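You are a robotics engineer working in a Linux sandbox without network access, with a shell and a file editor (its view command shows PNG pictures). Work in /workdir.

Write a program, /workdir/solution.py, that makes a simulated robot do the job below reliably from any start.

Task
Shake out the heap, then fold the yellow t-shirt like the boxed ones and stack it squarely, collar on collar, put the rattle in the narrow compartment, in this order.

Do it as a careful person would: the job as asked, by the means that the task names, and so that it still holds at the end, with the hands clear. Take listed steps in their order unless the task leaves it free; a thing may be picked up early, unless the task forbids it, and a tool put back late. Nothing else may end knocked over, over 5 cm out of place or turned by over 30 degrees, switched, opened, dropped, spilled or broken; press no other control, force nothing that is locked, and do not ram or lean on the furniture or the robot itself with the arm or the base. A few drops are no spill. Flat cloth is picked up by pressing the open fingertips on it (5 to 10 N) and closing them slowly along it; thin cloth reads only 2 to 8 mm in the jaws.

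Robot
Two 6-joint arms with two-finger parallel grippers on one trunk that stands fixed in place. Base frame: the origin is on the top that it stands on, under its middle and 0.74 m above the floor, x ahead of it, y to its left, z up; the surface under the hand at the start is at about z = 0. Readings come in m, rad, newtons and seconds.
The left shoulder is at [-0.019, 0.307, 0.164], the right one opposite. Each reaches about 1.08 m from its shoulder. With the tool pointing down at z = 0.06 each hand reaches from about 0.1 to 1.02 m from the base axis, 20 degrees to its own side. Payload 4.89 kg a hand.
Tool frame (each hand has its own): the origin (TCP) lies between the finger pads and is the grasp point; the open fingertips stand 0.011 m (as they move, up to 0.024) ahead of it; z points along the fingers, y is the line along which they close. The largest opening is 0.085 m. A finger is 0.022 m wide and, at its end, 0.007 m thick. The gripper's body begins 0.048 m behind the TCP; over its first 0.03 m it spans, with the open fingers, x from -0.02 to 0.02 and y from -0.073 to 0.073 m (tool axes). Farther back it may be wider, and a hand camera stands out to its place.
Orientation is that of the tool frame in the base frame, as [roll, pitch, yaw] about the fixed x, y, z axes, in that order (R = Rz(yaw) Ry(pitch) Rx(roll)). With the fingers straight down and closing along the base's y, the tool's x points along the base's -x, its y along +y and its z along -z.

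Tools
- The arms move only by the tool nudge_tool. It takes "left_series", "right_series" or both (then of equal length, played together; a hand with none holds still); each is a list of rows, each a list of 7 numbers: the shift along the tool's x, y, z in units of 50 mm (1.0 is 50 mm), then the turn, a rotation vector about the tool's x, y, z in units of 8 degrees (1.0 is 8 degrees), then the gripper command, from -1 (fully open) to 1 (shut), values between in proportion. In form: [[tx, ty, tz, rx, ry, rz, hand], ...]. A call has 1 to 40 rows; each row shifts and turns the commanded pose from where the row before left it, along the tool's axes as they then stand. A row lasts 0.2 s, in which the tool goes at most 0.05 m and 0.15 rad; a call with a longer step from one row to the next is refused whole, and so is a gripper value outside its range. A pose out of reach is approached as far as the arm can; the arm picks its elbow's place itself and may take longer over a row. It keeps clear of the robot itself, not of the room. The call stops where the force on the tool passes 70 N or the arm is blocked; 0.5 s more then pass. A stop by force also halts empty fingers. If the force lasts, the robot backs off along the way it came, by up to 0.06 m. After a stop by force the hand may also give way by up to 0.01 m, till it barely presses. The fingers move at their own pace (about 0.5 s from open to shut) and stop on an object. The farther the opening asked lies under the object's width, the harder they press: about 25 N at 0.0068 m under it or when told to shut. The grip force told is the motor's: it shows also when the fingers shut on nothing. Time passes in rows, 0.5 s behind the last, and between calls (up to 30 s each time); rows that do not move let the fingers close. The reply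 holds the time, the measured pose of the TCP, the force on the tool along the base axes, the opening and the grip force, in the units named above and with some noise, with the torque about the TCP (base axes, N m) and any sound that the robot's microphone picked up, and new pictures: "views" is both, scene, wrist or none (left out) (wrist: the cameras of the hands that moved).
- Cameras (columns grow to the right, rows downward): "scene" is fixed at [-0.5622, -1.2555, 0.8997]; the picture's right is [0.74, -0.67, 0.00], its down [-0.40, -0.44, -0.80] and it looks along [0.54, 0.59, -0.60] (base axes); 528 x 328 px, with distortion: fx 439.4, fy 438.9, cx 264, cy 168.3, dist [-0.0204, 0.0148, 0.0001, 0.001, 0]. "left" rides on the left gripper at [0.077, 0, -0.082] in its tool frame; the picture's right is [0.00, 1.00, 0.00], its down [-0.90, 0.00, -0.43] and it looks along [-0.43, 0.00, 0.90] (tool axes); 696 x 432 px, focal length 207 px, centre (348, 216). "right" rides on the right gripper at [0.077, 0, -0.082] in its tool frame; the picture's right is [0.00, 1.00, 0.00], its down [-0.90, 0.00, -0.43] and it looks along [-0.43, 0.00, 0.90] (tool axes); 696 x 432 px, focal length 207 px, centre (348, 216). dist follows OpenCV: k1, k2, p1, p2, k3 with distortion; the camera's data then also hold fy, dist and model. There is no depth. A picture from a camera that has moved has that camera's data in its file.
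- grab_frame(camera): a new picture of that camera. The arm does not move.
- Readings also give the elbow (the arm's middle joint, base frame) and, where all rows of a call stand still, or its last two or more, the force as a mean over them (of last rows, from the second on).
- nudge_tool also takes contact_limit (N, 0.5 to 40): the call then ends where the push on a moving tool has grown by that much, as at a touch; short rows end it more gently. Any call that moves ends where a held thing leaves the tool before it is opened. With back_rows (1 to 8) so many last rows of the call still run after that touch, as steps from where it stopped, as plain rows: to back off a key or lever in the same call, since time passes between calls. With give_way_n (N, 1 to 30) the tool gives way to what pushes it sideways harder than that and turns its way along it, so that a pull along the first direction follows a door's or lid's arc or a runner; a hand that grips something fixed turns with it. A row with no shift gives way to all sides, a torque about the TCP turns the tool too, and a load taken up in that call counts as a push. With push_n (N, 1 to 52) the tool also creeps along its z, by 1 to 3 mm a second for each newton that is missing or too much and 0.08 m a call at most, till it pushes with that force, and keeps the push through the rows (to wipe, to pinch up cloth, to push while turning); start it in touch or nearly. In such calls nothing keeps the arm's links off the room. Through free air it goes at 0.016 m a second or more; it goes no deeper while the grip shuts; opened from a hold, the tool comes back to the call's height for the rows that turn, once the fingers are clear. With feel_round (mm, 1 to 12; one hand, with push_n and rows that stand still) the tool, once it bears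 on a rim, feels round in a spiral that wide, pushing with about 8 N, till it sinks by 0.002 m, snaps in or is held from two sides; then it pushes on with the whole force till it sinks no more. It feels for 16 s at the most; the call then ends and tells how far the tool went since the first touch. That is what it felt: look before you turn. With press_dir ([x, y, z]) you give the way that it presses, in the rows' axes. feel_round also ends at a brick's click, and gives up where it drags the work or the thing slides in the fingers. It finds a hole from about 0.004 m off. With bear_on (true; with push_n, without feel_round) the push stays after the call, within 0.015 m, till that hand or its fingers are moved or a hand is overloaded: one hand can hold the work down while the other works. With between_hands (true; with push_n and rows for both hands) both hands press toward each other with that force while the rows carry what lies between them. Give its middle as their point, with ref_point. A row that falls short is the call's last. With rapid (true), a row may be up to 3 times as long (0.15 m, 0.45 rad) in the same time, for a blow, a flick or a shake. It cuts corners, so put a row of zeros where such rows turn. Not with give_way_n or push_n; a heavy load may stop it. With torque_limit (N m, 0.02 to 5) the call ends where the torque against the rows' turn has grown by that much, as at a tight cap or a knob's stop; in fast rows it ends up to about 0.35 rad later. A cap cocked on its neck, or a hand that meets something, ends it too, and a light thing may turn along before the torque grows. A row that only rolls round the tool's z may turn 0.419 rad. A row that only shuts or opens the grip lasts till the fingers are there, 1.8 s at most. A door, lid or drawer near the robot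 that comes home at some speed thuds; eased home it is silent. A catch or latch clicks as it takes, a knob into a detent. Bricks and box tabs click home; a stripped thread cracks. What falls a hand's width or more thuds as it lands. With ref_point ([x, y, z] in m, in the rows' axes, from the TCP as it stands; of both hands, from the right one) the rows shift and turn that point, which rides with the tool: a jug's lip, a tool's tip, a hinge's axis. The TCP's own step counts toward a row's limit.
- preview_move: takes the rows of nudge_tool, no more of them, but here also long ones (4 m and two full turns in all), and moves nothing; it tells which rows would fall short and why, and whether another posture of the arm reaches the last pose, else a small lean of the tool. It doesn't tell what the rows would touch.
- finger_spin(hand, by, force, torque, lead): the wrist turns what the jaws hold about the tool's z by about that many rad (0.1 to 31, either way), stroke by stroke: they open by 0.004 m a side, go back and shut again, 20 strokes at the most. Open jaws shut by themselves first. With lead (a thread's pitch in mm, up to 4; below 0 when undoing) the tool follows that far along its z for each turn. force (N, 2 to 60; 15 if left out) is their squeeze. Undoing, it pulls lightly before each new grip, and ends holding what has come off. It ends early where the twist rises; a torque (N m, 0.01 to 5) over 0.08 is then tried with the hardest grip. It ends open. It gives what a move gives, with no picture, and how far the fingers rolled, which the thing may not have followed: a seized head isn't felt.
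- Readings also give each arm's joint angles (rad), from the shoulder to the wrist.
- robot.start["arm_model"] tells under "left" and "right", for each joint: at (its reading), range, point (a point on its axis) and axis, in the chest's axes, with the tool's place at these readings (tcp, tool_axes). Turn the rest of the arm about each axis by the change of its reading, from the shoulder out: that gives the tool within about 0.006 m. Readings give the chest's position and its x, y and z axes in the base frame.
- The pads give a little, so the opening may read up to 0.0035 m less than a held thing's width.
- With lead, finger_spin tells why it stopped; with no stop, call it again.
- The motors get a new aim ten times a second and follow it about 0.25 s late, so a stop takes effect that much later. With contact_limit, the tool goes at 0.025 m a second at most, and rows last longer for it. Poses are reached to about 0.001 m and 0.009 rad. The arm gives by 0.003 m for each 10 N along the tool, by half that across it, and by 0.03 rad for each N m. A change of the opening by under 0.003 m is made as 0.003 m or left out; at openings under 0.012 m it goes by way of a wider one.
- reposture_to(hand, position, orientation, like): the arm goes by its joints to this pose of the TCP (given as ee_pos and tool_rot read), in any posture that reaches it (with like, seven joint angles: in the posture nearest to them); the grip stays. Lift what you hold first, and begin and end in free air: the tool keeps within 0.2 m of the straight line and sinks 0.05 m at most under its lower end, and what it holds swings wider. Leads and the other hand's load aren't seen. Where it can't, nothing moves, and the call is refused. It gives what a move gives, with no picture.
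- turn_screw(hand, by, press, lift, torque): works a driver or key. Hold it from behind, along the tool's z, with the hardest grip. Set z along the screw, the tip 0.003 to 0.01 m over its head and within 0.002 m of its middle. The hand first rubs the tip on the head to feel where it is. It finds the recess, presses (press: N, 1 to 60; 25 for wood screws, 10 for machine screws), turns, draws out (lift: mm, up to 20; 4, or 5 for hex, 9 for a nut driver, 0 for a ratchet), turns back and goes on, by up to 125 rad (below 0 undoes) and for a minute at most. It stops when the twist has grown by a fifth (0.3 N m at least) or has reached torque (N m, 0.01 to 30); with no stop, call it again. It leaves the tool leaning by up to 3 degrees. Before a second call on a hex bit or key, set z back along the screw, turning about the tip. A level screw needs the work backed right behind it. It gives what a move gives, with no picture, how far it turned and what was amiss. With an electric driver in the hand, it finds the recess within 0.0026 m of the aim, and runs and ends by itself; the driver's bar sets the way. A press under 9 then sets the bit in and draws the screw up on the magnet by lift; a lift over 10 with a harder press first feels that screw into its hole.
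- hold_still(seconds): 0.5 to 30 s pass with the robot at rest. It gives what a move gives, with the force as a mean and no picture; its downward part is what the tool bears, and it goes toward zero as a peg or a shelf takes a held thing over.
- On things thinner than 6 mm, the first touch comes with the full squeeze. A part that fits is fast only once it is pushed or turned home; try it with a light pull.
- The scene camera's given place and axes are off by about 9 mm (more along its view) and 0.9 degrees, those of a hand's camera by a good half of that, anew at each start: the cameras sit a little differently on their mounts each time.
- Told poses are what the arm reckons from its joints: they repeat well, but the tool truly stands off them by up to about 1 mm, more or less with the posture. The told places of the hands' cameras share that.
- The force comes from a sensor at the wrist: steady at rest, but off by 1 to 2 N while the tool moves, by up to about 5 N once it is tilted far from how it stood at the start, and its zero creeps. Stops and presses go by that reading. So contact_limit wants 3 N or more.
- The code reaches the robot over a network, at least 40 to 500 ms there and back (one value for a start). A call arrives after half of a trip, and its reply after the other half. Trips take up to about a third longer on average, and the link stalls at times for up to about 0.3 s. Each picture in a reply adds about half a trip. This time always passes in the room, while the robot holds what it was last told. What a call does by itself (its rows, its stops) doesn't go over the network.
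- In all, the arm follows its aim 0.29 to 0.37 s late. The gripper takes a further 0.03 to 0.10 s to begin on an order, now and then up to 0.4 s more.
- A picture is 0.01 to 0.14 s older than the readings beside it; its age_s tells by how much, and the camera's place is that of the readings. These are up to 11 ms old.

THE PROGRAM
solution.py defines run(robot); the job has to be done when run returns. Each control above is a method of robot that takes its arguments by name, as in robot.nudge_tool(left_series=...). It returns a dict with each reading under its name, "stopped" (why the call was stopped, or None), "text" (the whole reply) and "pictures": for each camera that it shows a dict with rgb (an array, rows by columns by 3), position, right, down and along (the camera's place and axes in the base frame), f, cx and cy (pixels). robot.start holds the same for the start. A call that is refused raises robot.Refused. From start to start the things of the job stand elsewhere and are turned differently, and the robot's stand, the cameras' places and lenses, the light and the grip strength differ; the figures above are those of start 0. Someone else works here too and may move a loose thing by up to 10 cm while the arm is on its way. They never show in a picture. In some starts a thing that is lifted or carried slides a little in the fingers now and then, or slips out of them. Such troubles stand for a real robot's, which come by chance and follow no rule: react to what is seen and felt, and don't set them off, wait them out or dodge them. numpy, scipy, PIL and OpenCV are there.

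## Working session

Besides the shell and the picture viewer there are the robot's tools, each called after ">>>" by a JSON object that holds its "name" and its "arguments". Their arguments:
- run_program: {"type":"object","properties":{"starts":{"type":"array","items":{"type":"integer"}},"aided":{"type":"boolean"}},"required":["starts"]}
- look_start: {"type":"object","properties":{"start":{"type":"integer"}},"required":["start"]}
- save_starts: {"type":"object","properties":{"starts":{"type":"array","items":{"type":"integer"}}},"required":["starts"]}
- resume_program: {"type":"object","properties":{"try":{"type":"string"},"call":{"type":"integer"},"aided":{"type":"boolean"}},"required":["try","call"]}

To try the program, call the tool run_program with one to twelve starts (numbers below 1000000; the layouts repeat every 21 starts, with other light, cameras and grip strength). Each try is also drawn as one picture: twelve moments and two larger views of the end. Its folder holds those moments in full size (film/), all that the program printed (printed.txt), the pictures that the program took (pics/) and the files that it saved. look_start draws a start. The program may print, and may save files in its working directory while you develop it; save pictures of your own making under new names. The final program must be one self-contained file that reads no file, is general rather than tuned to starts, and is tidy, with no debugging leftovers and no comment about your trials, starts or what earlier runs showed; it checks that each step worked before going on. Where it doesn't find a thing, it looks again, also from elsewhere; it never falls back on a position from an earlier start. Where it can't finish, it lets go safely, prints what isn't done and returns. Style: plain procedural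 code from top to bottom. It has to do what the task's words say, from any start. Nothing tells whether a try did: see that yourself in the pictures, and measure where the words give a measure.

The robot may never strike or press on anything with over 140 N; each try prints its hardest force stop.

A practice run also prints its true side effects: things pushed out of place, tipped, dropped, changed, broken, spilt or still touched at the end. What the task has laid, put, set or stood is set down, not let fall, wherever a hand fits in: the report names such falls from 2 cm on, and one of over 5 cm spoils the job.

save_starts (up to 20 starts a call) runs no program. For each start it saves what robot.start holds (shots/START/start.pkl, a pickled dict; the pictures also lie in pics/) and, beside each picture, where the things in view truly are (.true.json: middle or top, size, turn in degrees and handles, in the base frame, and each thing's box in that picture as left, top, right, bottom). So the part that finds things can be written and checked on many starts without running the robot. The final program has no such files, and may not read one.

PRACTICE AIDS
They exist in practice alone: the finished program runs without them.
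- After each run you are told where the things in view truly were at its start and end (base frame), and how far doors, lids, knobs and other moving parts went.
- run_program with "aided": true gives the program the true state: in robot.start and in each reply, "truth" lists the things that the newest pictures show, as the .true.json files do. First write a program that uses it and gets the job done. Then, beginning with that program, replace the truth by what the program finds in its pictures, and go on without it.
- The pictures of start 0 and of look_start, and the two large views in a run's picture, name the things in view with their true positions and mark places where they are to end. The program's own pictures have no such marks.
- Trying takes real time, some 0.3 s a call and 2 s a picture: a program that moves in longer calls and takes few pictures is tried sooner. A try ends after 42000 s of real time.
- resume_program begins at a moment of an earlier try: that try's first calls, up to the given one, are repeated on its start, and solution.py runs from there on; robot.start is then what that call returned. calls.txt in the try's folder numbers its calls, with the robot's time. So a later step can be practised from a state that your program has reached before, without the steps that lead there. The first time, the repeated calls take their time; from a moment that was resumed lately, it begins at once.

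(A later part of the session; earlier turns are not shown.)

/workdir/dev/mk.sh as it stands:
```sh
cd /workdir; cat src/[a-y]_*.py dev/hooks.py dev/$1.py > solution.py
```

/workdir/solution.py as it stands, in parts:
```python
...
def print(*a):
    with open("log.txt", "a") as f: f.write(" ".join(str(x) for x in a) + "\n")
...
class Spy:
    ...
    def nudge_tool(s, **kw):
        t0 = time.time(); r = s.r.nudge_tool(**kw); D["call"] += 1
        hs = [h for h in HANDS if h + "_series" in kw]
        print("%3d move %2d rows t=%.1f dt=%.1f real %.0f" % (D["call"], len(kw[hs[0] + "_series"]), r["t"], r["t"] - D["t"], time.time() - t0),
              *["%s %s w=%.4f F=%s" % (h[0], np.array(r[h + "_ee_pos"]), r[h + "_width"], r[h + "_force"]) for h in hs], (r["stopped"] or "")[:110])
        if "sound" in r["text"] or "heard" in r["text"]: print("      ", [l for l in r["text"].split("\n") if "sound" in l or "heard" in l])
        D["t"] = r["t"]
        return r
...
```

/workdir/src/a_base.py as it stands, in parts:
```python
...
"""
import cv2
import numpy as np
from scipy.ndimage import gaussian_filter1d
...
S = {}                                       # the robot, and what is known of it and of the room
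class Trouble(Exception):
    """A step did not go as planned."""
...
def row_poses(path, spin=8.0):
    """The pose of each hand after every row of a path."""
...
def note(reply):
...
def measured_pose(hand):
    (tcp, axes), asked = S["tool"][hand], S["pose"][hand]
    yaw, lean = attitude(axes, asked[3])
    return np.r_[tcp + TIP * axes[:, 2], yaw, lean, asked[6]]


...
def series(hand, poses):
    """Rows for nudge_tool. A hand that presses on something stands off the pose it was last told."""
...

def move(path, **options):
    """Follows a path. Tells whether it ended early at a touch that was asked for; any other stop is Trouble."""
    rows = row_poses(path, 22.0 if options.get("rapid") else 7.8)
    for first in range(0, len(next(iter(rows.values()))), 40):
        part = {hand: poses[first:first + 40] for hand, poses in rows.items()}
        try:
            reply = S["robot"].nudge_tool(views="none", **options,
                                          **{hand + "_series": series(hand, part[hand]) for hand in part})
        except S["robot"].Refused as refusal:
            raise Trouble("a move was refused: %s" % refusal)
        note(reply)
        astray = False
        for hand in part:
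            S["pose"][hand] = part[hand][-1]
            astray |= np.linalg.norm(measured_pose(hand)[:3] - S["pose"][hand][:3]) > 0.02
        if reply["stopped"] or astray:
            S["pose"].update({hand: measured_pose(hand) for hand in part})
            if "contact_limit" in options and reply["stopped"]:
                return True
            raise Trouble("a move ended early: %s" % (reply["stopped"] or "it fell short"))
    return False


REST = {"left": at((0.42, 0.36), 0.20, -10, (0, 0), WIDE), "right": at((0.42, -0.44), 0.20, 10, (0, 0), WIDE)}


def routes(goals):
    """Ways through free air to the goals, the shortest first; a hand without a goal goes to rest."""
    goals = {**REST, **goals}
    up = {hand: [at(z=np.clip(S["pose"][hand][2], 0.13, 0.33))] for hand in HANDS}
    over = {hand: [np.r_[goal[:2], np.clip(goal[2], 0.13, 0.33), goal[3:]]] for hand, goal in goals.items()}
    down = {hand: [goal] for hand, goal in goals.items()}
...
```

```bash
cd /workdir; cat src/c_do.py
```

```text
# ---------------------------------------------------------------- looking for things

OVER_MIDDLE = {hand: at((0.43, MIDDLE + 0.14 * SIDE[hand]), 0.29, -90 * SIDE[hand], (0, 0), WIDE) for hand in HANDS}
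OVER_SIDES = {"left": at((0.43, 0.27), 0.29, 0, (0, 0), WIDE), "right": at((0.46, -0.62), 0.29, 0, (0, 0), WIDE)}


def look_at(place, height=0.22):
    """A picture from right over a place, by the hand on its side."""
    hand = "left" if place[1] > MIDDLE + 0.12 else "right"
    for yaw in (0, -90 * SIDE[hand]):
        pose = at(np.minimum(place + 0.02 * along(yaw), (S["wall"] - 0.12, 0.36)), height, yaw, -6 * along(yaw), WIDE)
        if route({hand: pose}):
            return look_from({hand: pose})
    return []


def see_cloth(pictures=None, z=0.005):
    """Looks for the yellow cloth, from more and more places till all of it is in view."""
    pictures = pictures or look_from(OVER_MIDDLE)
    cloth = find_cloth(pictures, z)
    if cloth is None:
        pictures += look_from(OVER_SIDES) + look_from(OVER_MIDDLE)
        cloth = find_cloth(pictures, z)
    if cloth is None:
        raise Trouble("the yellow shirt is not in sight")
    if not cloth["whole"]:
        cloth = find_cloth(pictures + look_at(cloth["inside"].mean(0), 0.29), z) or cloth
    return cloth


def see_pile():
    place = np.array([0.22, -0.74])
    for _ in range(3):
        pictures = []
        for shift in (-0.06, 0.06):
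            pictures += look_from({"right": at(place + (0.09, shift), 0.25, 0, (-20, 0), WIDE)})
        pile = find_pile(pictures)
        if pile is None:
            place = place + (0.08, 0.08)
            continue
        return pile
    raise Trouble("the boxed shirts are not in sight")


# ---------------------------------------------------------------- pinching cloth

PRESS = -0.003      # where the fingertips are sent to press on cloth


def yaws_for(hand, closing, swing=0.0):
    """The yaws that close along a heading, first the one that turns the camera away from the other hand."""
    best = -45 * SIDE[hand] - swing
    first = best + wrap(closing - 90 - best, 180)
    return [first, first - 180 * np.sign(first - best or 1)]


def first_clear(plans):
    """Of several plans, each with "spots" to go down on and a "path" to follow from there, one that is clear."""
    best = None
    for plan in plans:
        hover = {hand: spot + at(z=0.025, xy=0, yaw=0, lean=0, grip=0, pace=0) for hand, spot in plan["spots"].items()}
        down = {hand: [np.r_[spot[:7], 0.013]] for hand, spot in plan["spots"].items()}
        found = route(hover, chain(down, plan["path"]))
        if found and (best is None or found[1] > best["room"] + 0.002):
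            best = {**plan, "way": chain(found[0], down), "room": found[1]}
        if best and best["room"] > 0.008:
            break
    if best is None:
        raise Trouble("no clear way to take hold of the cloth")
    return best


def press(plan):
    """Brings the open fingertips down on the plan's spots, till they press gently."""
    move(plan["way"])
    for _ in range(3):
        push = {hand: S["force"][hand][2] for hand in plan["spots"]}
        wrong = {hand: [at(z=S["pose"][hand][2] + (force - 8) * 0.0004)] for hand, force in push.items()
                 if not 2.5 < force < 17}
        if not wrong:
            return
        move(wrong)


def closing(plan):
    """The rows that close the pressing fingers along the cloth; "drift" moves a hand on meanwhile."""
    path = {}
    for hand in plan["spots"]:
        pose, drift = S["pose"][hand], np.asarray(plan.get("drift", {}).get(hand, (0.0, 0.0)))
        path[hand] = [at(pose[:2] + drift * i / 4, pose[2] + 0.0006 * i, pose[3] + 0.7 * (i % 2), grip=pose[6] * (1 - i / 4))
                      for i in range(1, 5)] + [at(z=pose[2] + 0.006)]
    return path


def holding(hands):
    return all(S["width"][hand] > 0.0012 for hand in hands)


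def letting_go(z):
    return [at(z=z + 0.003, grip=0.02), at(z=z + 0.006, grip=0.04), at(z=z + 0.015, grip=0.045)]


def shaking(hands, z):
    return {hand: [at(z=height, pace=0.14) for height in (z + 0.11, z + 0.11, z, z) * 2] for hand in hands}


# ---------------------------------------------------------------- shaking out

def hanging(hand, yaw):
    return at((0.35, MIDDLE + 0.25 * SIDE[hand]), 0.46, yaw)


def drawing_out(hand, yaw):
    """Lays what hangs from one hand on the table, drawn out toward that hand's side."""
    side = SIDE[hand]
    return [at((0.325, MIDDLE - 0.19 * side), 0.44, yaw), at((0.42, MIDDLE + 0.18 * side), 0.03),
            at((0.42, MIDDLE + 0.24 * side), 0.008), *letting_go(0.008), at(z=0.13)]


def set_down():
    """Lays whatever cloth the hands still hold on the table, and leaves them open and clear of it."""
    S["pose"].update({hand: measured_pose(hand) for hand in HANDS})
    holders = [hand for hand in HANDS if S["pose"][hand][6] < 0.01 and holding([hand])]
    if len(holders) == 1:
        hand, other = holders[0], HANDS[holders[0] == "left"]
        for yaw in (S["pose"][hand][3], 0):
            path = chain({other: [at(z=max(S["pose"][other][2], 0.13), grip=WIDE), REST[other]]},
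                         {hand: [at(z=max(S["pose"][hand][2], 0.25)), at((0.35, MIDDLE + 0.25 * SIDE[hand]), 0.3, yaw, (0, 0)),
                                 hanging(hand, yaw)] + drawing_out(hand, yaw)})
            if clearance(path) > 0.002:
                return move(path)
    if holders:
        move({hand: [at(z=0.02 if abs(S["pose"][hand][1]) < 0.45 else 0.08)] for hand in holders})
    move({hand: [at(grip=max(S["pose"][hand][6], 0.04)), at(z=max(S["pose"][hand][2], 0.13))] for hand in HANDS})


def shake_by_one_end(cloth):
    """Lifts the cloth by a loose end, shakes it, and draws it out along the table."""
    def plans():
        ends = loose_ends(cloth)
        for end in sorted(ends[:3], key=lambda end: np.linalg.norm(end - (0.35, MIDDLE))) + ends[3:]:
            place, inward = tip_of(cloth, end)
            for hand in HANDS[::-1] if place[1] < 0.15 else HANDS:
                swing = wrap(-165 * SIDE[hand] - inward)
                for yaw in sorted(yaws_for(hand, inward + 90), key=lambda yaw: abs(wrap(yaw + swing))):
                    held = wrap(yaw + swing + 90 * SIDE[hand]) - 90 * SIDE[hand]
                    lift = [at(z=0.03), at(((place[0] + 0.70) / 3, place[1] - 0.08 * SIDE[hand]), 0.28, (yaw + held) / 2),
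                            hanging(hand, held)]
                    yield {"spots": {hand: at(place, PRESS, yaw, (0, 0), 0.045)}, "hand": hand, "lift": lift, "held": held,
                           "path": chain({hand: lift}, shaking([hand], 0.46), {hand: drawing_out(hand, held)})}

    plan = first_clear(plans())
    hand = plan["hand"]
    press(plan)
    move(chain(closing(plan), {hand: plan["lift"]}))
    if not holding([hand]):
        raise Trouble("the pinch came up empty")
    move(shaking([hand], 0.46), rapid=True)
    move({hand: drawing_out(hand, plan["held"])})


def side_by_side(x, apart, z, yaws, lean=0.0, pace=0.047):
    return {hand: [at((x, MIDDLE + SIDE[hand] * apart / 2), z, yaws[hand], (lean, 0), pace=pace)] for hand in HANDS}


def laying(way, apart, hang, yaws, lean):
    """Lays what hangs from both hands on the table, moving away from the robot (way 1) or toward it (-1)."""
    far = min(S["wall"] - 0.125, 0.605)
    first, last = (0.19, far) if way > 0 else (far + 0.03 + 0.0006 * lean, 0.245 if apart < 0.33 else 0.30)
    return chain(side_by_side(first, apart, hang, yaws, lean), side_by_side(last - 0.05 * way, apart, 0.03, yaws),
                 side_by_side(last, apart, 0.007, yaws, pace=0.028),
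                 {hand: letting_go(0.007) + [at(z=0.13)] for hand in HANDS})


def shake_by_two(grips, hang, way_for, longest=None):
    """Lifts the cloth by two grips (place, closing heading, opening), shakes it and lays it down.

    With longest, the hands first part by up to that much, till they feel the cloth taut between them.
    """
    def plans():
        for left, right in sorted((grips, grips[::-1]), key=lambda pair: pair[1][0][1] - pair[0][0][1]):
            grip, line = {"left": left, "right": right}, left[0] - right[0]
            swing, middle = wrap(90 - heading(line)), (left[0] + right[0]) / 2
            if abs(swing) > 115:
                continue
            way = way_for(swing)
            apart = min(np.linalg.norm(line) + 0.003, 0.50)
            options = {hand: yaws_for(hand, grip[hand][1], swing) for hand in HANDS}
            for pick in ((0, 0), (0, 1), (1, 0)):
                yaw = {hand: options[hand][k] for hand, k in zip(HANDS, pick)}
                held = {hand: yaw[hand] + swing for hand in HANDS}
                halfway = {hand: [at(z=0.025), at((middle + (0.31, MIDDLE)) / 2 + SIDE[hand] * apart / 2 * along(90 - swing / 2),
                                                  0.6 * hang, yaw[hand] + swing / 2)] for hand in HANDS}
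                lift = chain(halfway, side_by_side(0.31, apart, hang + 0.01, held))
                for lean in (-22, -32) if way > 0 else (0, 25, 40, 52):
                    yield {"spots": {hand: at(grip[hand][0], PRESS, yaw[hand], (0, 0), grip[hand][2]) for hand in HANDS},
                           "lift": lift, "held": held, "way_to_lay": way, "lean": lean, "apart": apart,
                           "path": chain(lift, shaking(HANDS, hang + 0.01),
                                         laying(way, max(apart, (longest or 0) - 0.06), hang, held, lean))}

    plan = first_clear(plans())
    apart = plan["apart"]
    press(plan)
    move(chain(closing(plan), plan["lift"]))
    if longest and holding(HANDS):
        move(side_by_side(0.31, longest, hang + 0.01, plan["held"], pace=0.004), contact_limit=3.0)
        apart = np.linalg.norm(S["pose"]["left"][:2] - S["pose"]["right"][:2]) - 0.016
    if holding(HANDS):
        move(chain(side_by_side(0.31, apart, hang + 0.01, plan["held"]), shaking(HANDS, hang + 0.01)), rapid=True)
    if not holding(HANDS):
        raise Trouble("a hand lost the cloth")
    move(laying(plan["way_to_lay"], apart, hang, plan["held"], plan["lean"]))


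def shake_by_far_ends(cloth):
    grips = [(place, inward + 90, 0.045) for place, inward in (tip_of(cloth, end) for end in far_ends(cloth))]
    shake_by_two(grips, 0.31, lambda swing: -1, longest=0.54)


def shake_by_shoulders(cloth, shirt, v):
    """Leaves the shirt on its front: the side that faces the way the hands go ends up underneath."""
    rim, grips = in_shirt(shirt, cloth["outline"]), []
    for side in (-1, 1):
        beside = rim[np.abs(rim[:, 1] - side * v) < 0.004, 0]
        top = beside.min() if len(beside) else 0.045
        grips.append((on_shirt(shirt, top + 0.0205, side * v), heading(shirt["axis"]), 0.035))
    face = 1 if shirt["front_up"] else -1
    shake_by_two(grips, 0.39, lambda swing: face * np.sign(along(heading(shirt["axis"]) + swing)[0]))


# ---------------------------------------------------------------- folding

def carry_edge(grips, inward, course):
    """Pinches an edge at two grips (where the outer finger stands, opening) and takes both along a course.

    The course is made for each grip from the place that the fingers shut on: (place, height, part of the tilt, opening).
    """
    def plans():
        for tilt in FOLD_TILTS:
            for left, right in sorted((grips, grips[::-1]), key=lambda pair: pair[1][0][1] - pair[0][0][1]):
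                grip, line = {"left": left, "right": right}, left[0] - right[0]
                splay = unit(across(inward) * (across(inward) @ line)) * max(0, 0.20 - np.linalg.norm(line)) * 110
                options = {hand: yaws_for(hand, heading(inward), wrap(90 - heading(line)) / 2) for hand in HANDS}
                path = {hand: [at(place, z, None, -SIDE[hand] * splay - inward * tilt * part, opening, 0.04)
                               for place, z, part, opening in course(grip[hand][0] + inward * grip[hand][1])]
                        for hand in HANDS}
                for pick in ((0, 0), (0, 1), (1, 0)):
                    yield {"spots": {hand: at(grip[hand][0] + inward * grip[hand][1] / 2, PRESS, options[hand][k],
                                              -SIDE[hand] * splay, grip[hand][1]) for hand, k in zip(HANDS, pick)},
                           "drift": {hand: inward * grip[hand][1] / 2 for hand in HANDS}, "path": path}

    plan = first_clear(plans())
    press(plan)
    move(chain(closing(plan), {hand: plan["path"][hand][:1] for hand in HANDS}))
    if not holding(HANDS):
        raise Trouble("a pinch came up empty")
    move({hand: plan["path"][hand][1:] for hand in HANDS})


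def fold_over(grips, inward, crease, landing, sweep):
    """Turns an edge over about a crease, lets go, and brushes the end of the flap flat."""
    def course(held):
        radius = (crease - held) @ inward
        end = held + inward * 2 * radius
        return [(held + inward * radius * (1 - np.cos(np.pi * part)),
                 0.008 + 0.7 * radius * np.sin(np.pi * part) + (landing - 0.008) * part, part, 0)
                for part in np.linspace(0, 1, 7)[1:]] + [
            (end, landing, 1, 0.016), (end + inward * 0.006, landing, 0, 0.024),
            (end + inward * (0.006 + sweep) / 2, landing, 0, 0.024), (end + inward * sweep, landing, 0, 0.024), (None, 0.13, 0, 0.024)]

    carry_edge(grips, inward, course)


FOLD_TILTS = (30, 15, 0, -12)


def follow_shirt(cloth, shirt):
    """The shirt's place, found again on those stretches of the pattern that the folds have left."""
    points, normals, _, weights = pattern()
    tree = cKDTree(np.c_[cloth["outline"], 0.012 * cloth["normals"]])
    return settle_pattern(cloth, tree, shirt, points, normals, weights)[0]


def fold_side(cloth, shirt, side, crease):
    rim = in_shirt(shirt, cloth["outline"]) * (1, side)
    sleeve = rim[np.abs(rim[:, 0] - 0.125) < 0.02]
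    hem = rim[np.abs(rim[:, 0] - (rim[:, 0].max() - 0.03)) < 0.008]
    grips = [(on_shirt(shirt, u, side * (v - inset)), opening)
             for (u, v), inset, opening in ((sleeve[sleeve[:, 1].argmax()], 0.010, 0.035), (hem[hem[:, 1].argmax()], 0.004, 0.03))]
    fold_over(grips, -side * across(shirt["axis"]), on_shirt(shirt, 0.0, side * crease), 0.012, 0.05)


def end_grips(cloth, shirt, inset, opening):
    """Two grips on the end that lies opposite the collar."""
    rim = in_shirt(shirt, cloth["outline"])
    return [(on_shirt(shirt, rim[np.abs(rim[:, 1] - v) < 0.005, 0].max() - inset, v), opening) for v in (-0.064, 0.064)]


def fold_hem(cloth, shirt, crease):
    fold_over(end_grips(cloth, shirt, 0.004, 0.04), -shirt["axis"], on_shirt(shirt, crease, 0.0), 0.028, 0.012)


def turn_over(cloth, pack):
    """Lifts the folded shirt by its fold till it hangs, and lays it down on its other side."""
    back, hang = pack["axis"], pack["length"] - 0.02

    def course(held):
        end = held + back * 0.02
        return [(held + back * 0.01, 0.035, 0, 0), (end + back * hang, hang + 0.035, 0, 0), (None, None, 0, 0),
                (end + back * (hang - 0.02), hang, 0, 0), (end + back * 0.04, 0.045, 1, 0), (end, 0.016, 1, 0),
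                (end, 0.02, 1, 0.016), (end - back * 0.004, 0.024, 1, 0.03), (end - back * 0.03, 0.04, 1, 0.03), (None, 0.13, 0, 0.03)]

    carry_edge(end_grips(cloth, pack, -0.005, 0.035), -back, course)


# ---------------------------------------------------------------- stacking

PIVOT = 0.15        # a folded shirt that is pulled sideways by its fold swings about a point this far behind it
BITE = 0.011        # how far inside the fold the fingertips hold it


def tow(pack, stops, last_heading, floor, end_floor):
    """Takes the folded shirt by its fold and draws it along, so that its pivot passes the stops (place, hand height)."""
    start, opening, tilt = heading(pack["axis"]), 0.055, 35
    slant = np.radians(tilt)
    pivot = on_shirt(pack, pack["length"] - BITE - PIVOT, 0.0)
    course, here, facing = [(pivot, start, stops[0][1])], pivot, start
    for place, z in stops + [(None, stops[-1][1])]:
        swing = wrap((last_heading if place is None else heading(place - here)) - facing)
        course += [(here, facing + part, z) for part in np.linspace(0, swing, int(abs(swing) / 15) + 2)[1:]]
        facing += swing
        if place is not None:
            here = place
            course.append((here, facing, z))
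    end, ahead = here + PIVOT * along(facing), along(facing)

    def plans():
        for yaw in yaws_for("right", start, (facing - start) / 2):
            for lean, aside in ((35, 0), (35, 12), (30, 22), (20, 30)):
                path = [at(place + PIVOT * along(way), z, yaw + way - start, -tilt * along(way), pace=0.04)
                        for place, way, z in course]
                for point in path:
                    point[4] = max(point[4], -200 * (S["wall"] - 0.09 - point[0]))
                axes = leaning(-across(ahead) * aside) @ tool_frame(at(0, 0, yaw + facing - start, -ahead * lean))[1]
                last = attitude(axes, yaw + facing - start)
                for point in path:
                    if np.linalg.norm(point[:2] - end) < 0.1:
                        point[3:6] = last[0], *last[1]
                leave = [at(z=end_floor + 0.009, pace=0.02), at(z=end_floor + 0.014, grip=0.016),
                         at(end + ahead * 0.003, end_floor + 0.018, grip=0.03),
                         at(end + ahead * 0.03, end_floor + 0.028, pace=0.015), at(z=0.15)]
                spot = at(on_shirt(pack, pack["length"] + 0.004 - np.cos(slant) * opening / 2, 0.0),
                          floor + PRESS + np.sin(slant) * (opening / 2 + 0.007), yaw, -tilt * pack["axis"], opening)
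                yield {"spots": {"right": spot}, "course": path, "leave": leave, "path": {"right": path + leave}}

    plan = first_clear(plans())
    press(plan)
    pose, shut = S["pose"]["right"], np.r_[pivot + PIVOT * pack["axis"], 0.0]
    shut[2] = pose[2] - np.sin(slant) * opening / 2 + 0.003
    move({"right": [at((pose[:3] + (shut - pose[:3]) * i / 4)[:2], pose[2] + (shut[2] - pose[2]) * i / 4,
                       pose[3] + 0.7 * (i % 2), grip=opening * (1 - i / 4)) for i in range(1, 5)]
          + [at(z=shut[2] + 0.003), plan["course"][0]]})
    if not holding(["right"]):
        raise Trouble("the pinch came up empty")
    for k in range(1, len(plan["course"]), 7):
        move({"right": plan["course"][k:k + 7]})
    move({"right": plan["leave"]})


def stack(pack, pile):
    ahead = on_shirt(pile, -0.035 - PIVOT - 0.01, 0.0)
    ahead[0] = min(ahead[0], S["wall"] - 0.125)
    goal = on_shirt(pile, (pile["length"] + pack["length"]) / 2 - BITE - PIVOT, 0.0)
    over = pile["top"] + 0.03
    tow(pack, [(ahead + (-0.03, 0.24), 0.035), (ahead, over), (goal, over)], heading(pile["axis"]), 0.0, pile["top"])
```

```bash
cd /workdir; sh dev/mk.sh e6; python -c "import ast;ast.parse(open('solution.py').read())"
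```

```text
(no output)
```

>>> {"name": "resume_program", "arguments": {"try": "012_start2", "call": 58, "aided": true}}

```text
start 2: the program ran to its end; ended at 127 s after 4 calls; force stops 0; side effects: keepsake tee is still touched; picture: runs/014_start2/film.png
truly, at the start (base frame, m): yellow t-shirt middle [0.553, -0.654, 0.028], its own corners (two of the hem, then the upper outer ends) [[0.49, -0.635, 0.002], [0.519, -0.723, 0.002], [0.549, -0.75, 0.001], [0.51, -0.571, 0.001]], the middle of its top edge [0.653, -0.674, 0.002], 20% lying open; rattle middle [0.047, 0.137, 0.016], turned -155.0 degrees; narrow compartment top [0.067, -0.681, 0.004], turned -91.0 degrees; folded red t-shirt middle [0.24, -0.688, 0.035], turned -91.0 degrees; folded green t-shirt middle [0.247, -0.688, 0.014], turned -92.0 degrees; keepsake box middle [0.205, -0.685, 0.015], turned -91.0 degrees
truly, at the end (base frame, m): yellow t-shirt middle [0.57, -0.05, 0.013], its own corners (two of the hem, then the upper outer ends) [[0.62, -0.091, 0.045], [0.675, 0.005, 0.035], [0.557, -0.019, 0.009], [0.559, -0.097, 0.005]], the middle of its top edge [0.686, -0.024, 0.002], 26% lying open; rattle middle [0.047, 0.137, 0.016], turned -155.0 degrees; narrow compartment top [0.067, -0.681, 0.004], turned -91.0 degrees
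```

```bash
cd /workdir; d=$(ls -d runs/*|tail -1); cut -c1-350 $d/log.txt; ls $d; cat $d/calls.txt | tail -8; cat $d/printed.txt
```

```text
  1 move  3 rows t=120.6 dt=1.3 real 4 l [0.42  0.36  0.225] w=0.0853 F=[-0.2, -0.3, -0.3] r [ 0.608 -0.047  0.244] w=0.0853 F=[-0.1, -0.1, 0.1] 
  p001 cloth size 0.0381 whole True print 0 {'centre': [0.576, -0.052, 0.016], 'corners': [[0.495, 0.032, 0.028], [0.482, -0.136, 0.006], [0.679, -0.131, 0.008], [0.687, 0.035, 0.005]], 'top_z': 0.05, 'own_corners': [[0.623, -0.094, 0.045], [0.682, -0.003, 0.038], [0.565, -0.021, 0.009], [0.561, -0.098, 0.005]], 'lies_open': 0.25, 'neck': [0.693, -
pack {'origin': array([ 0.702, -0.042]), 'axis': array([-1.   , -0.018]), 'length': np.float64(0.22374202059400022), 'width': np.float64(0.1830741167229301)}
  plan room 0.023 cpu 0.0 {'left': array([  0.498,   0.018,  -0.003, -88.969,   0.142,  -7.888,   0.035]), 'right': array([ 0.492, -0.11 , -0.003, 91.031, -0.142,  7.888,  0.035])}  
  3 move 18 rows t=125.1 dt=4.5 real 30 l [0.503 0.021 0.028] w=0.0376 F=[4.8, -1.0, 17.8] r [ 0.494 -0.113  0.029] w=0.0372 F=[2.7, -0.9, 17.2] 
  4 move  1 rows t=126.6 dt=1.5 real 40 l [0.501 0.022 0.027] w=0.0369 F=[-0.4, -0.1, 4.3] r [ 0.494 -0.113  0.031] w=0.0340 F=[-0.8, -0.3, 3.8] stopped in row 1 (right hand): the held thing left the tool; the commanded pose is now the measured one
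Traceback (most recent call last):
  File "solution.py", line 1023, in run
    turn_over(cloth, pack)
    ~~~~~~~~~^^^^^^^^^^^^^
  File "solution.py", line 901, in turn_over
    carry_edge(end_grips(cloth, pack, -0.005, 0.035), -back, course)
    ~~~~~~~~~~^^^^^^^^^^^^^^^^^^^^^^^^^^^^^^^^^^^^^^^^^^^^^^^^^^^^^^
  File "solution.py", line 841, in carry_edge
    press(plan)
    ~~~~~^^^^^^
  File "solution.py", line 670, in press
    move(wrong)
    ~~~~^^^^^^^
  File "solution.py", line 1015, in move
    r = _move(path, **o)
  File "solution.py", line 247, in move
    raise Trouble("a move ended early: %s" % (reply["stopped"] or "it fell short"))
<run_path>.Trouble: a move ended early: stopped in row 1 (right hand): the held thing left the tool; the commanded pose is now the measured one

calls.txt
film
film.png
log.txt
p001_cloth.pkl
pics
printed.txt
solution.py
55 111.6 s nudge_tool
56 111.7 s grab_frame
57 115.8 s nudge_tool
58 119.3 s nudge_tool
59 120.6 s nudge_tool
60 120.6 s grab_frame
61 125.1 s nudge_tool
62 126.6 s nudge_tool
```

```bash
cd /workdir; d=$(ls -d runs/*|tail -1); python dev/big.py v/a.png 1 2.2 $d/p001*.pkl; ls $d/film
```

```text
00_100s.png
01_100s.png
02_109s.png
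03_109s.png
04_109s.png
05_116s.png
06_116s.png
07_125s.png
08_125s.png
09_125s.png
10_127s.png
11_127s.png
```

View /workdir/v/a.png

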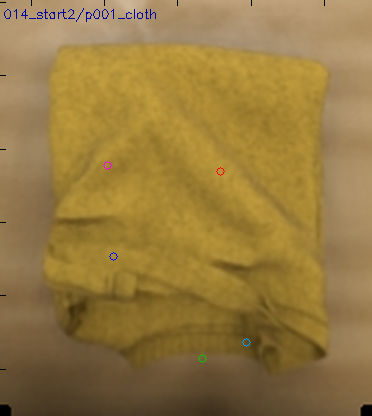

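```bash
cd /workdir; python - <<'EOF'
import re
p='src/a_base.py'; s=open(p).read()
old=s[s.index('def move(path, **options):'):s.index('REST = {')]
new='''def move(path, **options):
    """Follows a path. Tells whether it ended early at a touch that was asked for; any other stop is Trouble."""
    rows = row_poses(path, 22.0 if options.get("rapid") else 7.8)
    while any(rows.values()):
        part = {hand: poses[:40] for hand, poses in rows.items()}
        try:
            reply = S["robot"].nudge_tool(views="none", **options,
                                          **{hand + "_series": series(hand, part[hand]) for hand in part})
        except S["robot"].Refused as refusal:
            raise Trouble("a move was refused: %s" % refusal)
        note(reply)
        S["pose"].update({hand: poses[-1] for hand, poses in part.items()})
        astray = any(np.linalg.norm(measured_pose(hand)[:3] - S["pose"][hand][:3]) > 0.02 for hand in part)
        if not reply["stopped"] and not astray:
            rows = {hand: poses[40:] for hand, poses in rows.items()}
            continue
        found = re.search(r"row (\\d+)(?: \\((left|right) hand\\))?.*left the tool", reply["stopped"] or "")
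        row = min(int(found[1]), len(next(iter(part.values())))) if found else 0
        S["pose"].update({hand: poses[row - 1] for hand, poses in part.items()})
        harmless = found and all(S["pose"][hand][6] > 0.012 for hand in part if found[2] in (hand, None))
        S["pose"].update({hand: measured_pose(hand) for hand in part})
        if harmless:
            rows = row_poses({hand: [np.r_[pose, 0.047] for pose in poses[row:]] for hand, poses in rows.items()}, 7.9)
        elif "contact_limit" in options and reply["stopped"]:
            return True
        else:
            raise Trouble("a move ended early: %s" % (reply["stopped"] or "it fell short"))
    return False


'''
s=s.replace(old,new).replace('import cv2\n','import re\n\nimport cv2\n',1)
open(p,'w').write(s)
EOF
sh dev/mk.sh e6; python - <<'EOF'
import sys; sys.path.insert(0,'/workdir')
import solution as m
m.S['pose']={'left':__import__('numpy').zeros(7),'right':__import__('numpy').zeros(7)}
print(m.row_poses({'left':[], 'right':[]}))
EOF
```

```text
{'left': [], 'right': []}
```

>>> {"name": "resume_program", "arguments": {"try": "012_start2", "call": 58, "aided": true}}

```text
start 2: the program ran to its end; ended at 169 s after 27 calls; force stops 0; side effects: none; picture: runs/015_start2/film.png
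truly, at the start (base frame, m): yellow t-shirt middle [0.553, -0.654, 0.028], its own corners (two of the hem, then the upper outer ends) [[0.49, -0.635, 0.002], [0.519, -0.723, 0.002], [0.549, -0.75, 0.001], [0.51, -0.571, 0.001]], the middle of its top edge [0.653, -0.674, 0.002], 20% lying open; rattle middle [0.047, 0.137, 0.016], turned -155.0 degrees; narrow compartment top [0.067, -0.681, 0.004], turned -91.0 degrees; folded red t-shirt middle [0.24, -0.688, 0.035], turned -91.0 degrees; folded green t-shirt middle [0.247, -0.688, 0.014], turned -92.0 degrees; keepsake box middle [0.205, -0.685, 0.015], turned -91.0 degrees
truly, at the end (base frame, m): yellow t-shirt middle [0.229, -0.684, 0.062], its own corners (two of the hem, then the upper outer ends) [[0.292, -0.616, 0.047], [0.324, -0.699, 0.054], [0.238, -0.706, 0.056], [0.252, -0.616, 0.075]], the middle of its top edge [0.347, -0.701, 0.047], 26% lying open; rattle middle [0.047, 0.137, 0.016], turned -155.0 degrees; narrow compartment top [0.067, -0.681, 0.004], turned -91.0 degrees; folded red t-shirt middle [0.239, -0.688, 0.035], turned -90.0 degrees; folded green t-shirt middle [0.247, -0.688, 0.014], turned -92.0 degrees; keepsake box middle [0.205, -0.685, 0.015], turned -91.0 degrees; toy cube middle [0.064, -0.781, 0.021], turned -79.0 degrees
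```

```bash
cd /workdir; d=$(ls -d runs/*|tail -1); cut -c1-420 $d/log.txt; ls $d; cat dev/big.py
```

```text
  1 move  3 rows t=120.6 dt=1.3 real 3 l [0.42  0.36  0.225] w=0.0853 F=[-0.2, -0.3, -0.3] r [ 0.608 -0.047  0.244] w=0.0853 F=[-0.1, -0.1, 0.1] 
  p001 cloth size 0.0381 whole True print 0 {'centre': [0.576, -0.052, 0.016], 'corners': [[0.495, 0.032, 0.028], [0.482, -0.136, 0.006], [0.679, -0.131, 0.008], [0.687, 0.035, 0.005]], 'top_z': 0.05, 'own_corners': [[0.623, -0.094, 0.045], [0.682, -0.003, 0.038], [0.565, -0.021, 0.009], [0.561, -0.098, 0.005]], 'lies_open': 0.25, 'neck': [0.693, -0.033, 0.002]}
pack {'origin': array([ 0.703, -0.042]), 'axis': array([-1.   , -0.018]), 'length': np.float64(0.2237312096208085), 'width': np.float64(0.18349100291365356)}
  plan room 0.023 cpu 0.0 {'left': array([  0.498,   0.018,  -0.003, -88.945,   0.145,  -7.888,   0.035]), 'right': array([ 0.492, -0.11 , -0.003, 91.055, -0.145,  7.888,  0.035])}  
  3 move 18 rows t=125.1 dt=4.5 real 27 l [0.503 0.021 0.028] w=0.0376 F=[5.3, -0.6, 17.9] r [ 0.494 -0.113  0.029] w=0.0372 F=[3.2, -0.2, 16.9] 
  4 move  1 rows t=126.6 dt=1.5 real 34 l [0.5   0.022 0.026] w=0.0376 F=[2.9, -1.3, 7.4] 
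  5 move  1 rows t=128.2 dt=1.6 real 34 r [ 0.494 -0.113  0.031] w=0.0344 F=[-0.8, -0.6, 3.6] stopped in row 1 (right hand): the held thing left the tool; the commanded pose is now the measured one
  6 move  6 rows t=130.1 dt=1.9 real 53 l [0.508 0.023 0.059] w=0.0068 F=[0.3, -0.7, 0.3] r [ 0.499 -0.114  0.057] w=0.0068 F=[0.2, 0.0, 0.0] 
  7 move 26 rows t=135.9 dt=5.8 real 111 l [0.526 0.021 0.155] w=0.0300 F=[0.5, 0.0, 0.0] r [ 0.521 -0.112  0.154] w=0.0304 F=[0.4, -0.2, -0.1] 
  8 move 14 rows t=139.6 dt=3.7 real 11 l [0.42  0.359 0.225] w=0.0853 F=[0.0, -0.9, 0.2] r [ 0.395 -0.049  0.243] w=0.0848 F=[0.2, -0.2, -0.2] 
  p002 cloth size 0.0376 whole True print 1056 {'centre': [0.412, -0.048, 0.019], 'corners': [[0.292, -0.106, 0.005], [0.499, -0.137, 0.024], [0.5, 0.038, 0.018], [0.311, 0.044, 0.017]], 'top_z': 0.046, 'own_corners': [[0.368, -0.094, 0.001], [0.344, -0.009, 0.002], [0.4, -0.019, 0.018], [0.394, -0.089, 0.041]], 'lies_open': 0.26, 'neck': [0.3, -0.007, 0.002]}
pack {'origin': array([ 0.28 , -0.032]), 'axis': array([ 0.994, -0.109]), 'length': np.float64(0.23770202597344775), 'width': np.float64(0.17607782122243942)}
  plan room 0.021 cpu 0.3 {'right': array([  0.498,  -0.056,   0.017,  83.731, -34.791,   3.822,   0.055])}  
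 10 move 17 rows t=144.2 dt=4.6 real 13 l [0.42  0.36  0.224] w=0.0853 F=[0.0, -0.3, 0.5] r [ 0.512 -0.058  0.036] w=0.0545 F=[0.3, -0.5, 2.4] 
 11 move  1 rows t=145.1 dt=0.9 real 4 r [ 0.512 -0.058  0.035] w=0.0545 F=[-0.3, -0.9, 4.0] 
 12 move  6 rows t=147.0 dt=1.9 real 27 r [ 0.517 -0.058  0.056] w=0.0044 F=[0.9, 0.4, 1.1] 
  peek p004 {'centre': [0.421, -0.048, 0.02], 'corners': [[0.297, -0.102, 0.01], [0.507, -0.138, 0.033], [0.51, 0.037, 0.027], [0.326, 0.052, 0.005]], 'top_z': 0.05, 'own_corners': [[0.37, -0.093, 0.002], [0.343, -0.005, 0.002], [0.41, -0.017, 0.016], [0.403, -0.087, 0.039]], 'lies_open': 0.26, 'neck': [0.306, -0.002, 0.003]}
 15 move 24 rows t=152.8 dt=5.8 real 119 r [ 0.534 -0.615  0.094] w=0.0044 F=[0.5, -0.2, -0.1] 
  peek p006 {'centre': [0.528, -0.527, 0.027], 'corners': [[0.455, -0.412, 0.012], [0.459, -0.627, 0.061], [0.625, -0.599, 0.052], [0.609, -0.406, 0.002]], 'top_z': 0.088, 'own_corners': [[0.474, -0.478, 0.009], [0.556, -0.436, 0.002], [0.555, -0.516, 0.014], [0.487, -0.515, 0.037]], 'lies_open': 0.26, 'neck': [0.555, -0.405, 0.002]}
 18 move 25 rows t=158.7 dt=5.9 real 120 r [ 0.382 -0.729  0.095] w=0.0044 F=[-0.4, -1.8, -2.0] 
  peek p008 {'centre': [0.465, -0.73, 0.028], 'corners': [[0.36, -0.716, 0.037], [0.406, -0.82, 0.059], [0.599, -0.78, 0.002], [0.55, -0.633, 0.011]], 'top_z': 0.088, 'own_corners': [[0.488, -0.674, 0.004], [0.56, -0.737, 0.002], [0.484, -0.75, 0.02], [0.469, -0.691, 0.037]], 'lies_open': 0.23, 'neck': [0.587, -0.727, 0.003]}
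 21 move 11 rows t=161.8 dt=3.1 real 64 r [ 0.118 -0.689  0.096] w=0.0044 F=[0.3, -0.4, -1.7] 
  peek p010 {'centre': [0.231, -0.685, 0.063], 'corners': [[0.131, -0.655, 0.08], [0.143, -0.777, 0.059], [0.346, -0.767, 0.048], [0.333, -0.596, 0.053]], 'top_z': 0.093, 'own_corners': [[0.295, -0.616, 0.047], [0.325, -0.699, 0.054], [0.238, -0.706, 0.056], [0.253, -0.616, 0.075]], 'lies_open': 0.25, 'neck': [0.349, -0.701, 0.047]}
 24 move  8 rows t=164.3 dt=2.5 real 39 r [ 0.087 -0.689  0.169] w=0.0300 F=[-0.3, -0.1, -2.3] 
 25 move 17 rows t=168.3 dt=4.0 real 9 l [0.42  0.36  0.224] w=0.0853 F=[0.1, -0.4, 0.1] r [ 0.33  -0.686  0.242] w=0.0853 F=[-0.2, -0.5, 0.9] 
  p011 cloth size 0.0353 whole True print 982 {'centre': [0.229, -0.684, 0.062], 'corners': [[0.118, -0.663, 0.071], [0.14, -0.776, 0.057], [0.346, -0.767, 0.048], [0.331, -0.596, 0.051]], 'top_z': 0.093, 'own_corners': [[0.292, -0.616, 0.047], [0.324, -0.699, 0.054], [0.238, -0.706, 0.056], [0.252, -0.616, 0.075]], 'lies_open': 0.26, 'neck': [0.347, -0.701, 0.047]}
  peek p012 {'centre': [0.229, -0.684, 0.062], 'corners': [[0.118, -0.663, 0.071], [0.14, -0.776, 0.057], [0.346, -0.767, 0.048], [0.331, -0.596, 0.051]], 'top_z': 0.093, 'own_corners': [[0.292, -0.616, 0.047], [0.324, -0.699, 0.054], [0.238, -0.706, 0.056], [0.252, -0.616, 0.075]], 'lies_open': 0.26, 'neck': [0.347, -0.701, 0.047]}
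calls.txt
film
film.png
log.txt
p001_cloth.pkl
p002_cloth.pkl
p003_right.pkl
p004_scene.pkl
p005_right.pkl
p006_scene.pkl
p007_right.pkl
p008_scene.pkl
p009_right.pkl
p010_scene.pkl
p011_cloth.pkl
p012_scene.pkl
pics
printed.txt
solution.py
# big.py out cols scale files... : tight, enlarged views from above
exec(open('/workdir/dev/off.py').read())
out,cols,sc=sys.argv[1],int(sys.argv[2]),float(sys.argv[3]); ims=[]
for f in sys.argv[4:]:
    d=pickle.load(open(f,'rb')); S['wall']=d['wall']
    if 'pic' in d:
        im=d['pic']['rgb'].copy()
        if 'scene' in f:
            t=[t for t in d['truth'] if t['name'].startswith('yellow')][0]['centre']; c=(project(d['pic'],t)+100).astype(int)
            im=cv2.resize(np.pad(im,((100,100),(100,100),(0,0)))[c[1]-70:c[1]+70,c[0]-70:c[0]+70],None,fx=2*sc,fy=2*sc,interpolation=cv2.INTER_CUBIC)
        label(im,f[5:]); ims.append(im); continue
    P=d['pictures']; z=d.get('z',0.045); c=find_cloth(P,z) if 'z' in d else None
    lo,hi=(c['outline'].min(0)-0.03,c['outline'].max(0)+0.03) if c is not None else ((0.0,-0.95),(0.45,-0.5))
    area=(*lo,*hi); im=cv2.resize(rgb_top(P,area,z),None,fx=sc,fy=sc,interpolation=cv2.INTER_CUBIC)
    px=lambda q:(int((q[1]-area[1])/PIXEL*sc),int((q[0]-area[0])/PIXEL*sc))
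    if not os.environ.get('RAW'):
        for th in d.get('truth') or []:
            if th['name'].startswith('yellow'):
                for q,col in zip(th['own_corners']+[th['neck']],[(0,0,255),(0,160,255),(255,0,0),(255,0,255),(0,200,0)]): cv2.circle(im,px(q),4,col,1)
    for g in np.arange(-1,1,0.05):
        cv2.line(im,(px((0,g))[0],0),(px((0,g))[0],5),(0,0,0)); cv2.line(im,(0,px((g,0))[1]),(5,px((g,0))[1]),(0,0,0))
    label(im,f[5:-4],18); ims.append(im)
sheet(out,ims,cols,1)
```

View /workdir/runs/015_start2/film.png

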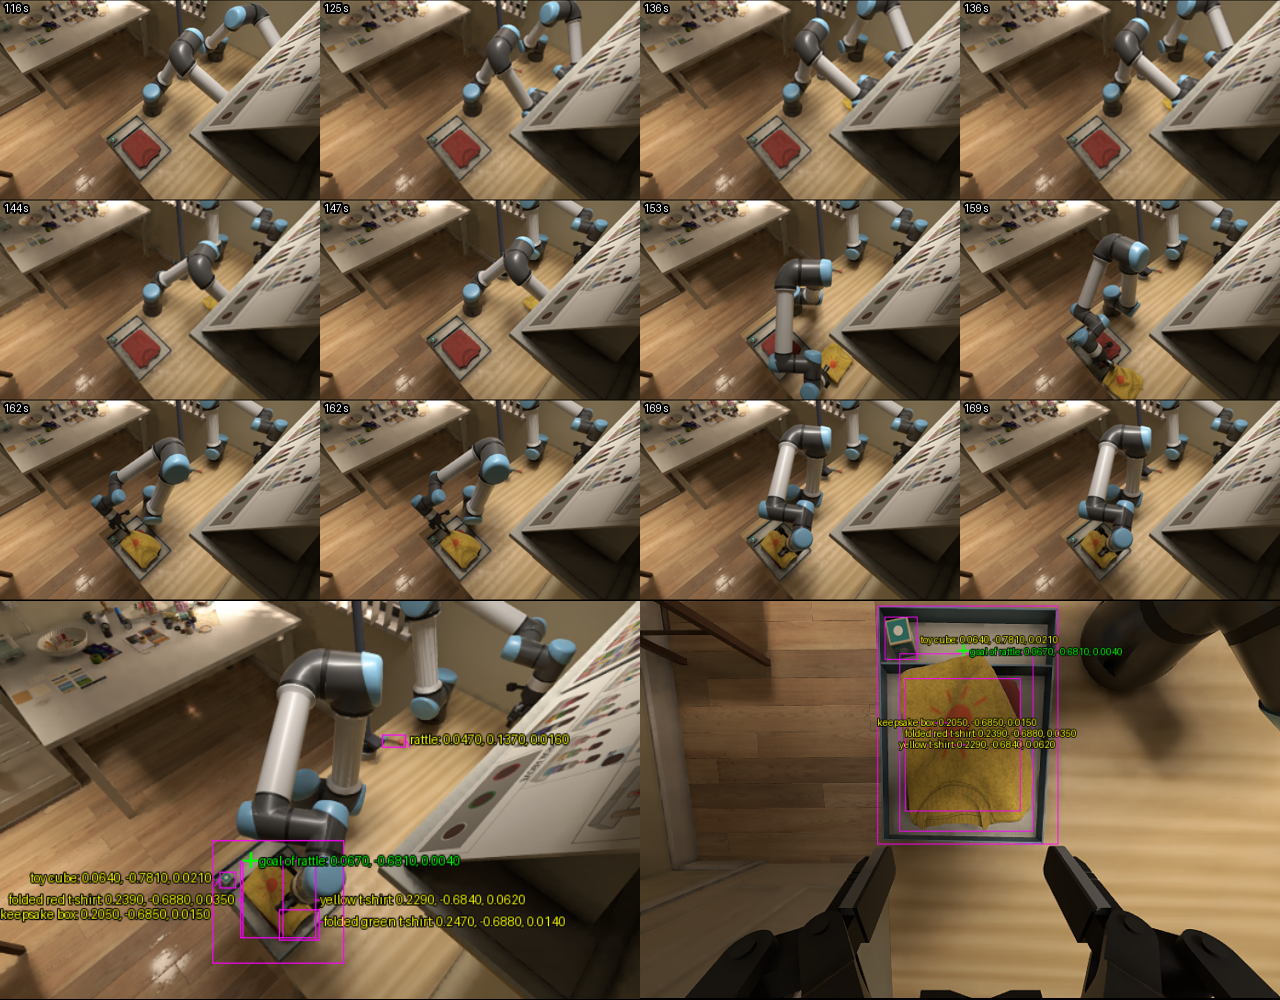

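```bash
cd /workdir; d=runs/015_start2; python dev/big.py v/a.png 3 2.0 $d/p001*.pkl $d/p002*.pkl $d/p011*.pkl;  python dev/big.py v/b.png 4 1.4 $d/p004*.pkl $d/p006*.pkl $d/p008*.pkl $d/p010*.pkl; python dev/big.py v/c.png 2 1.0 $d/p003*.pkl $d/p005*.pkl $d/p007*.pkl $d/p009*.pkl
```

```text
(no output)
```

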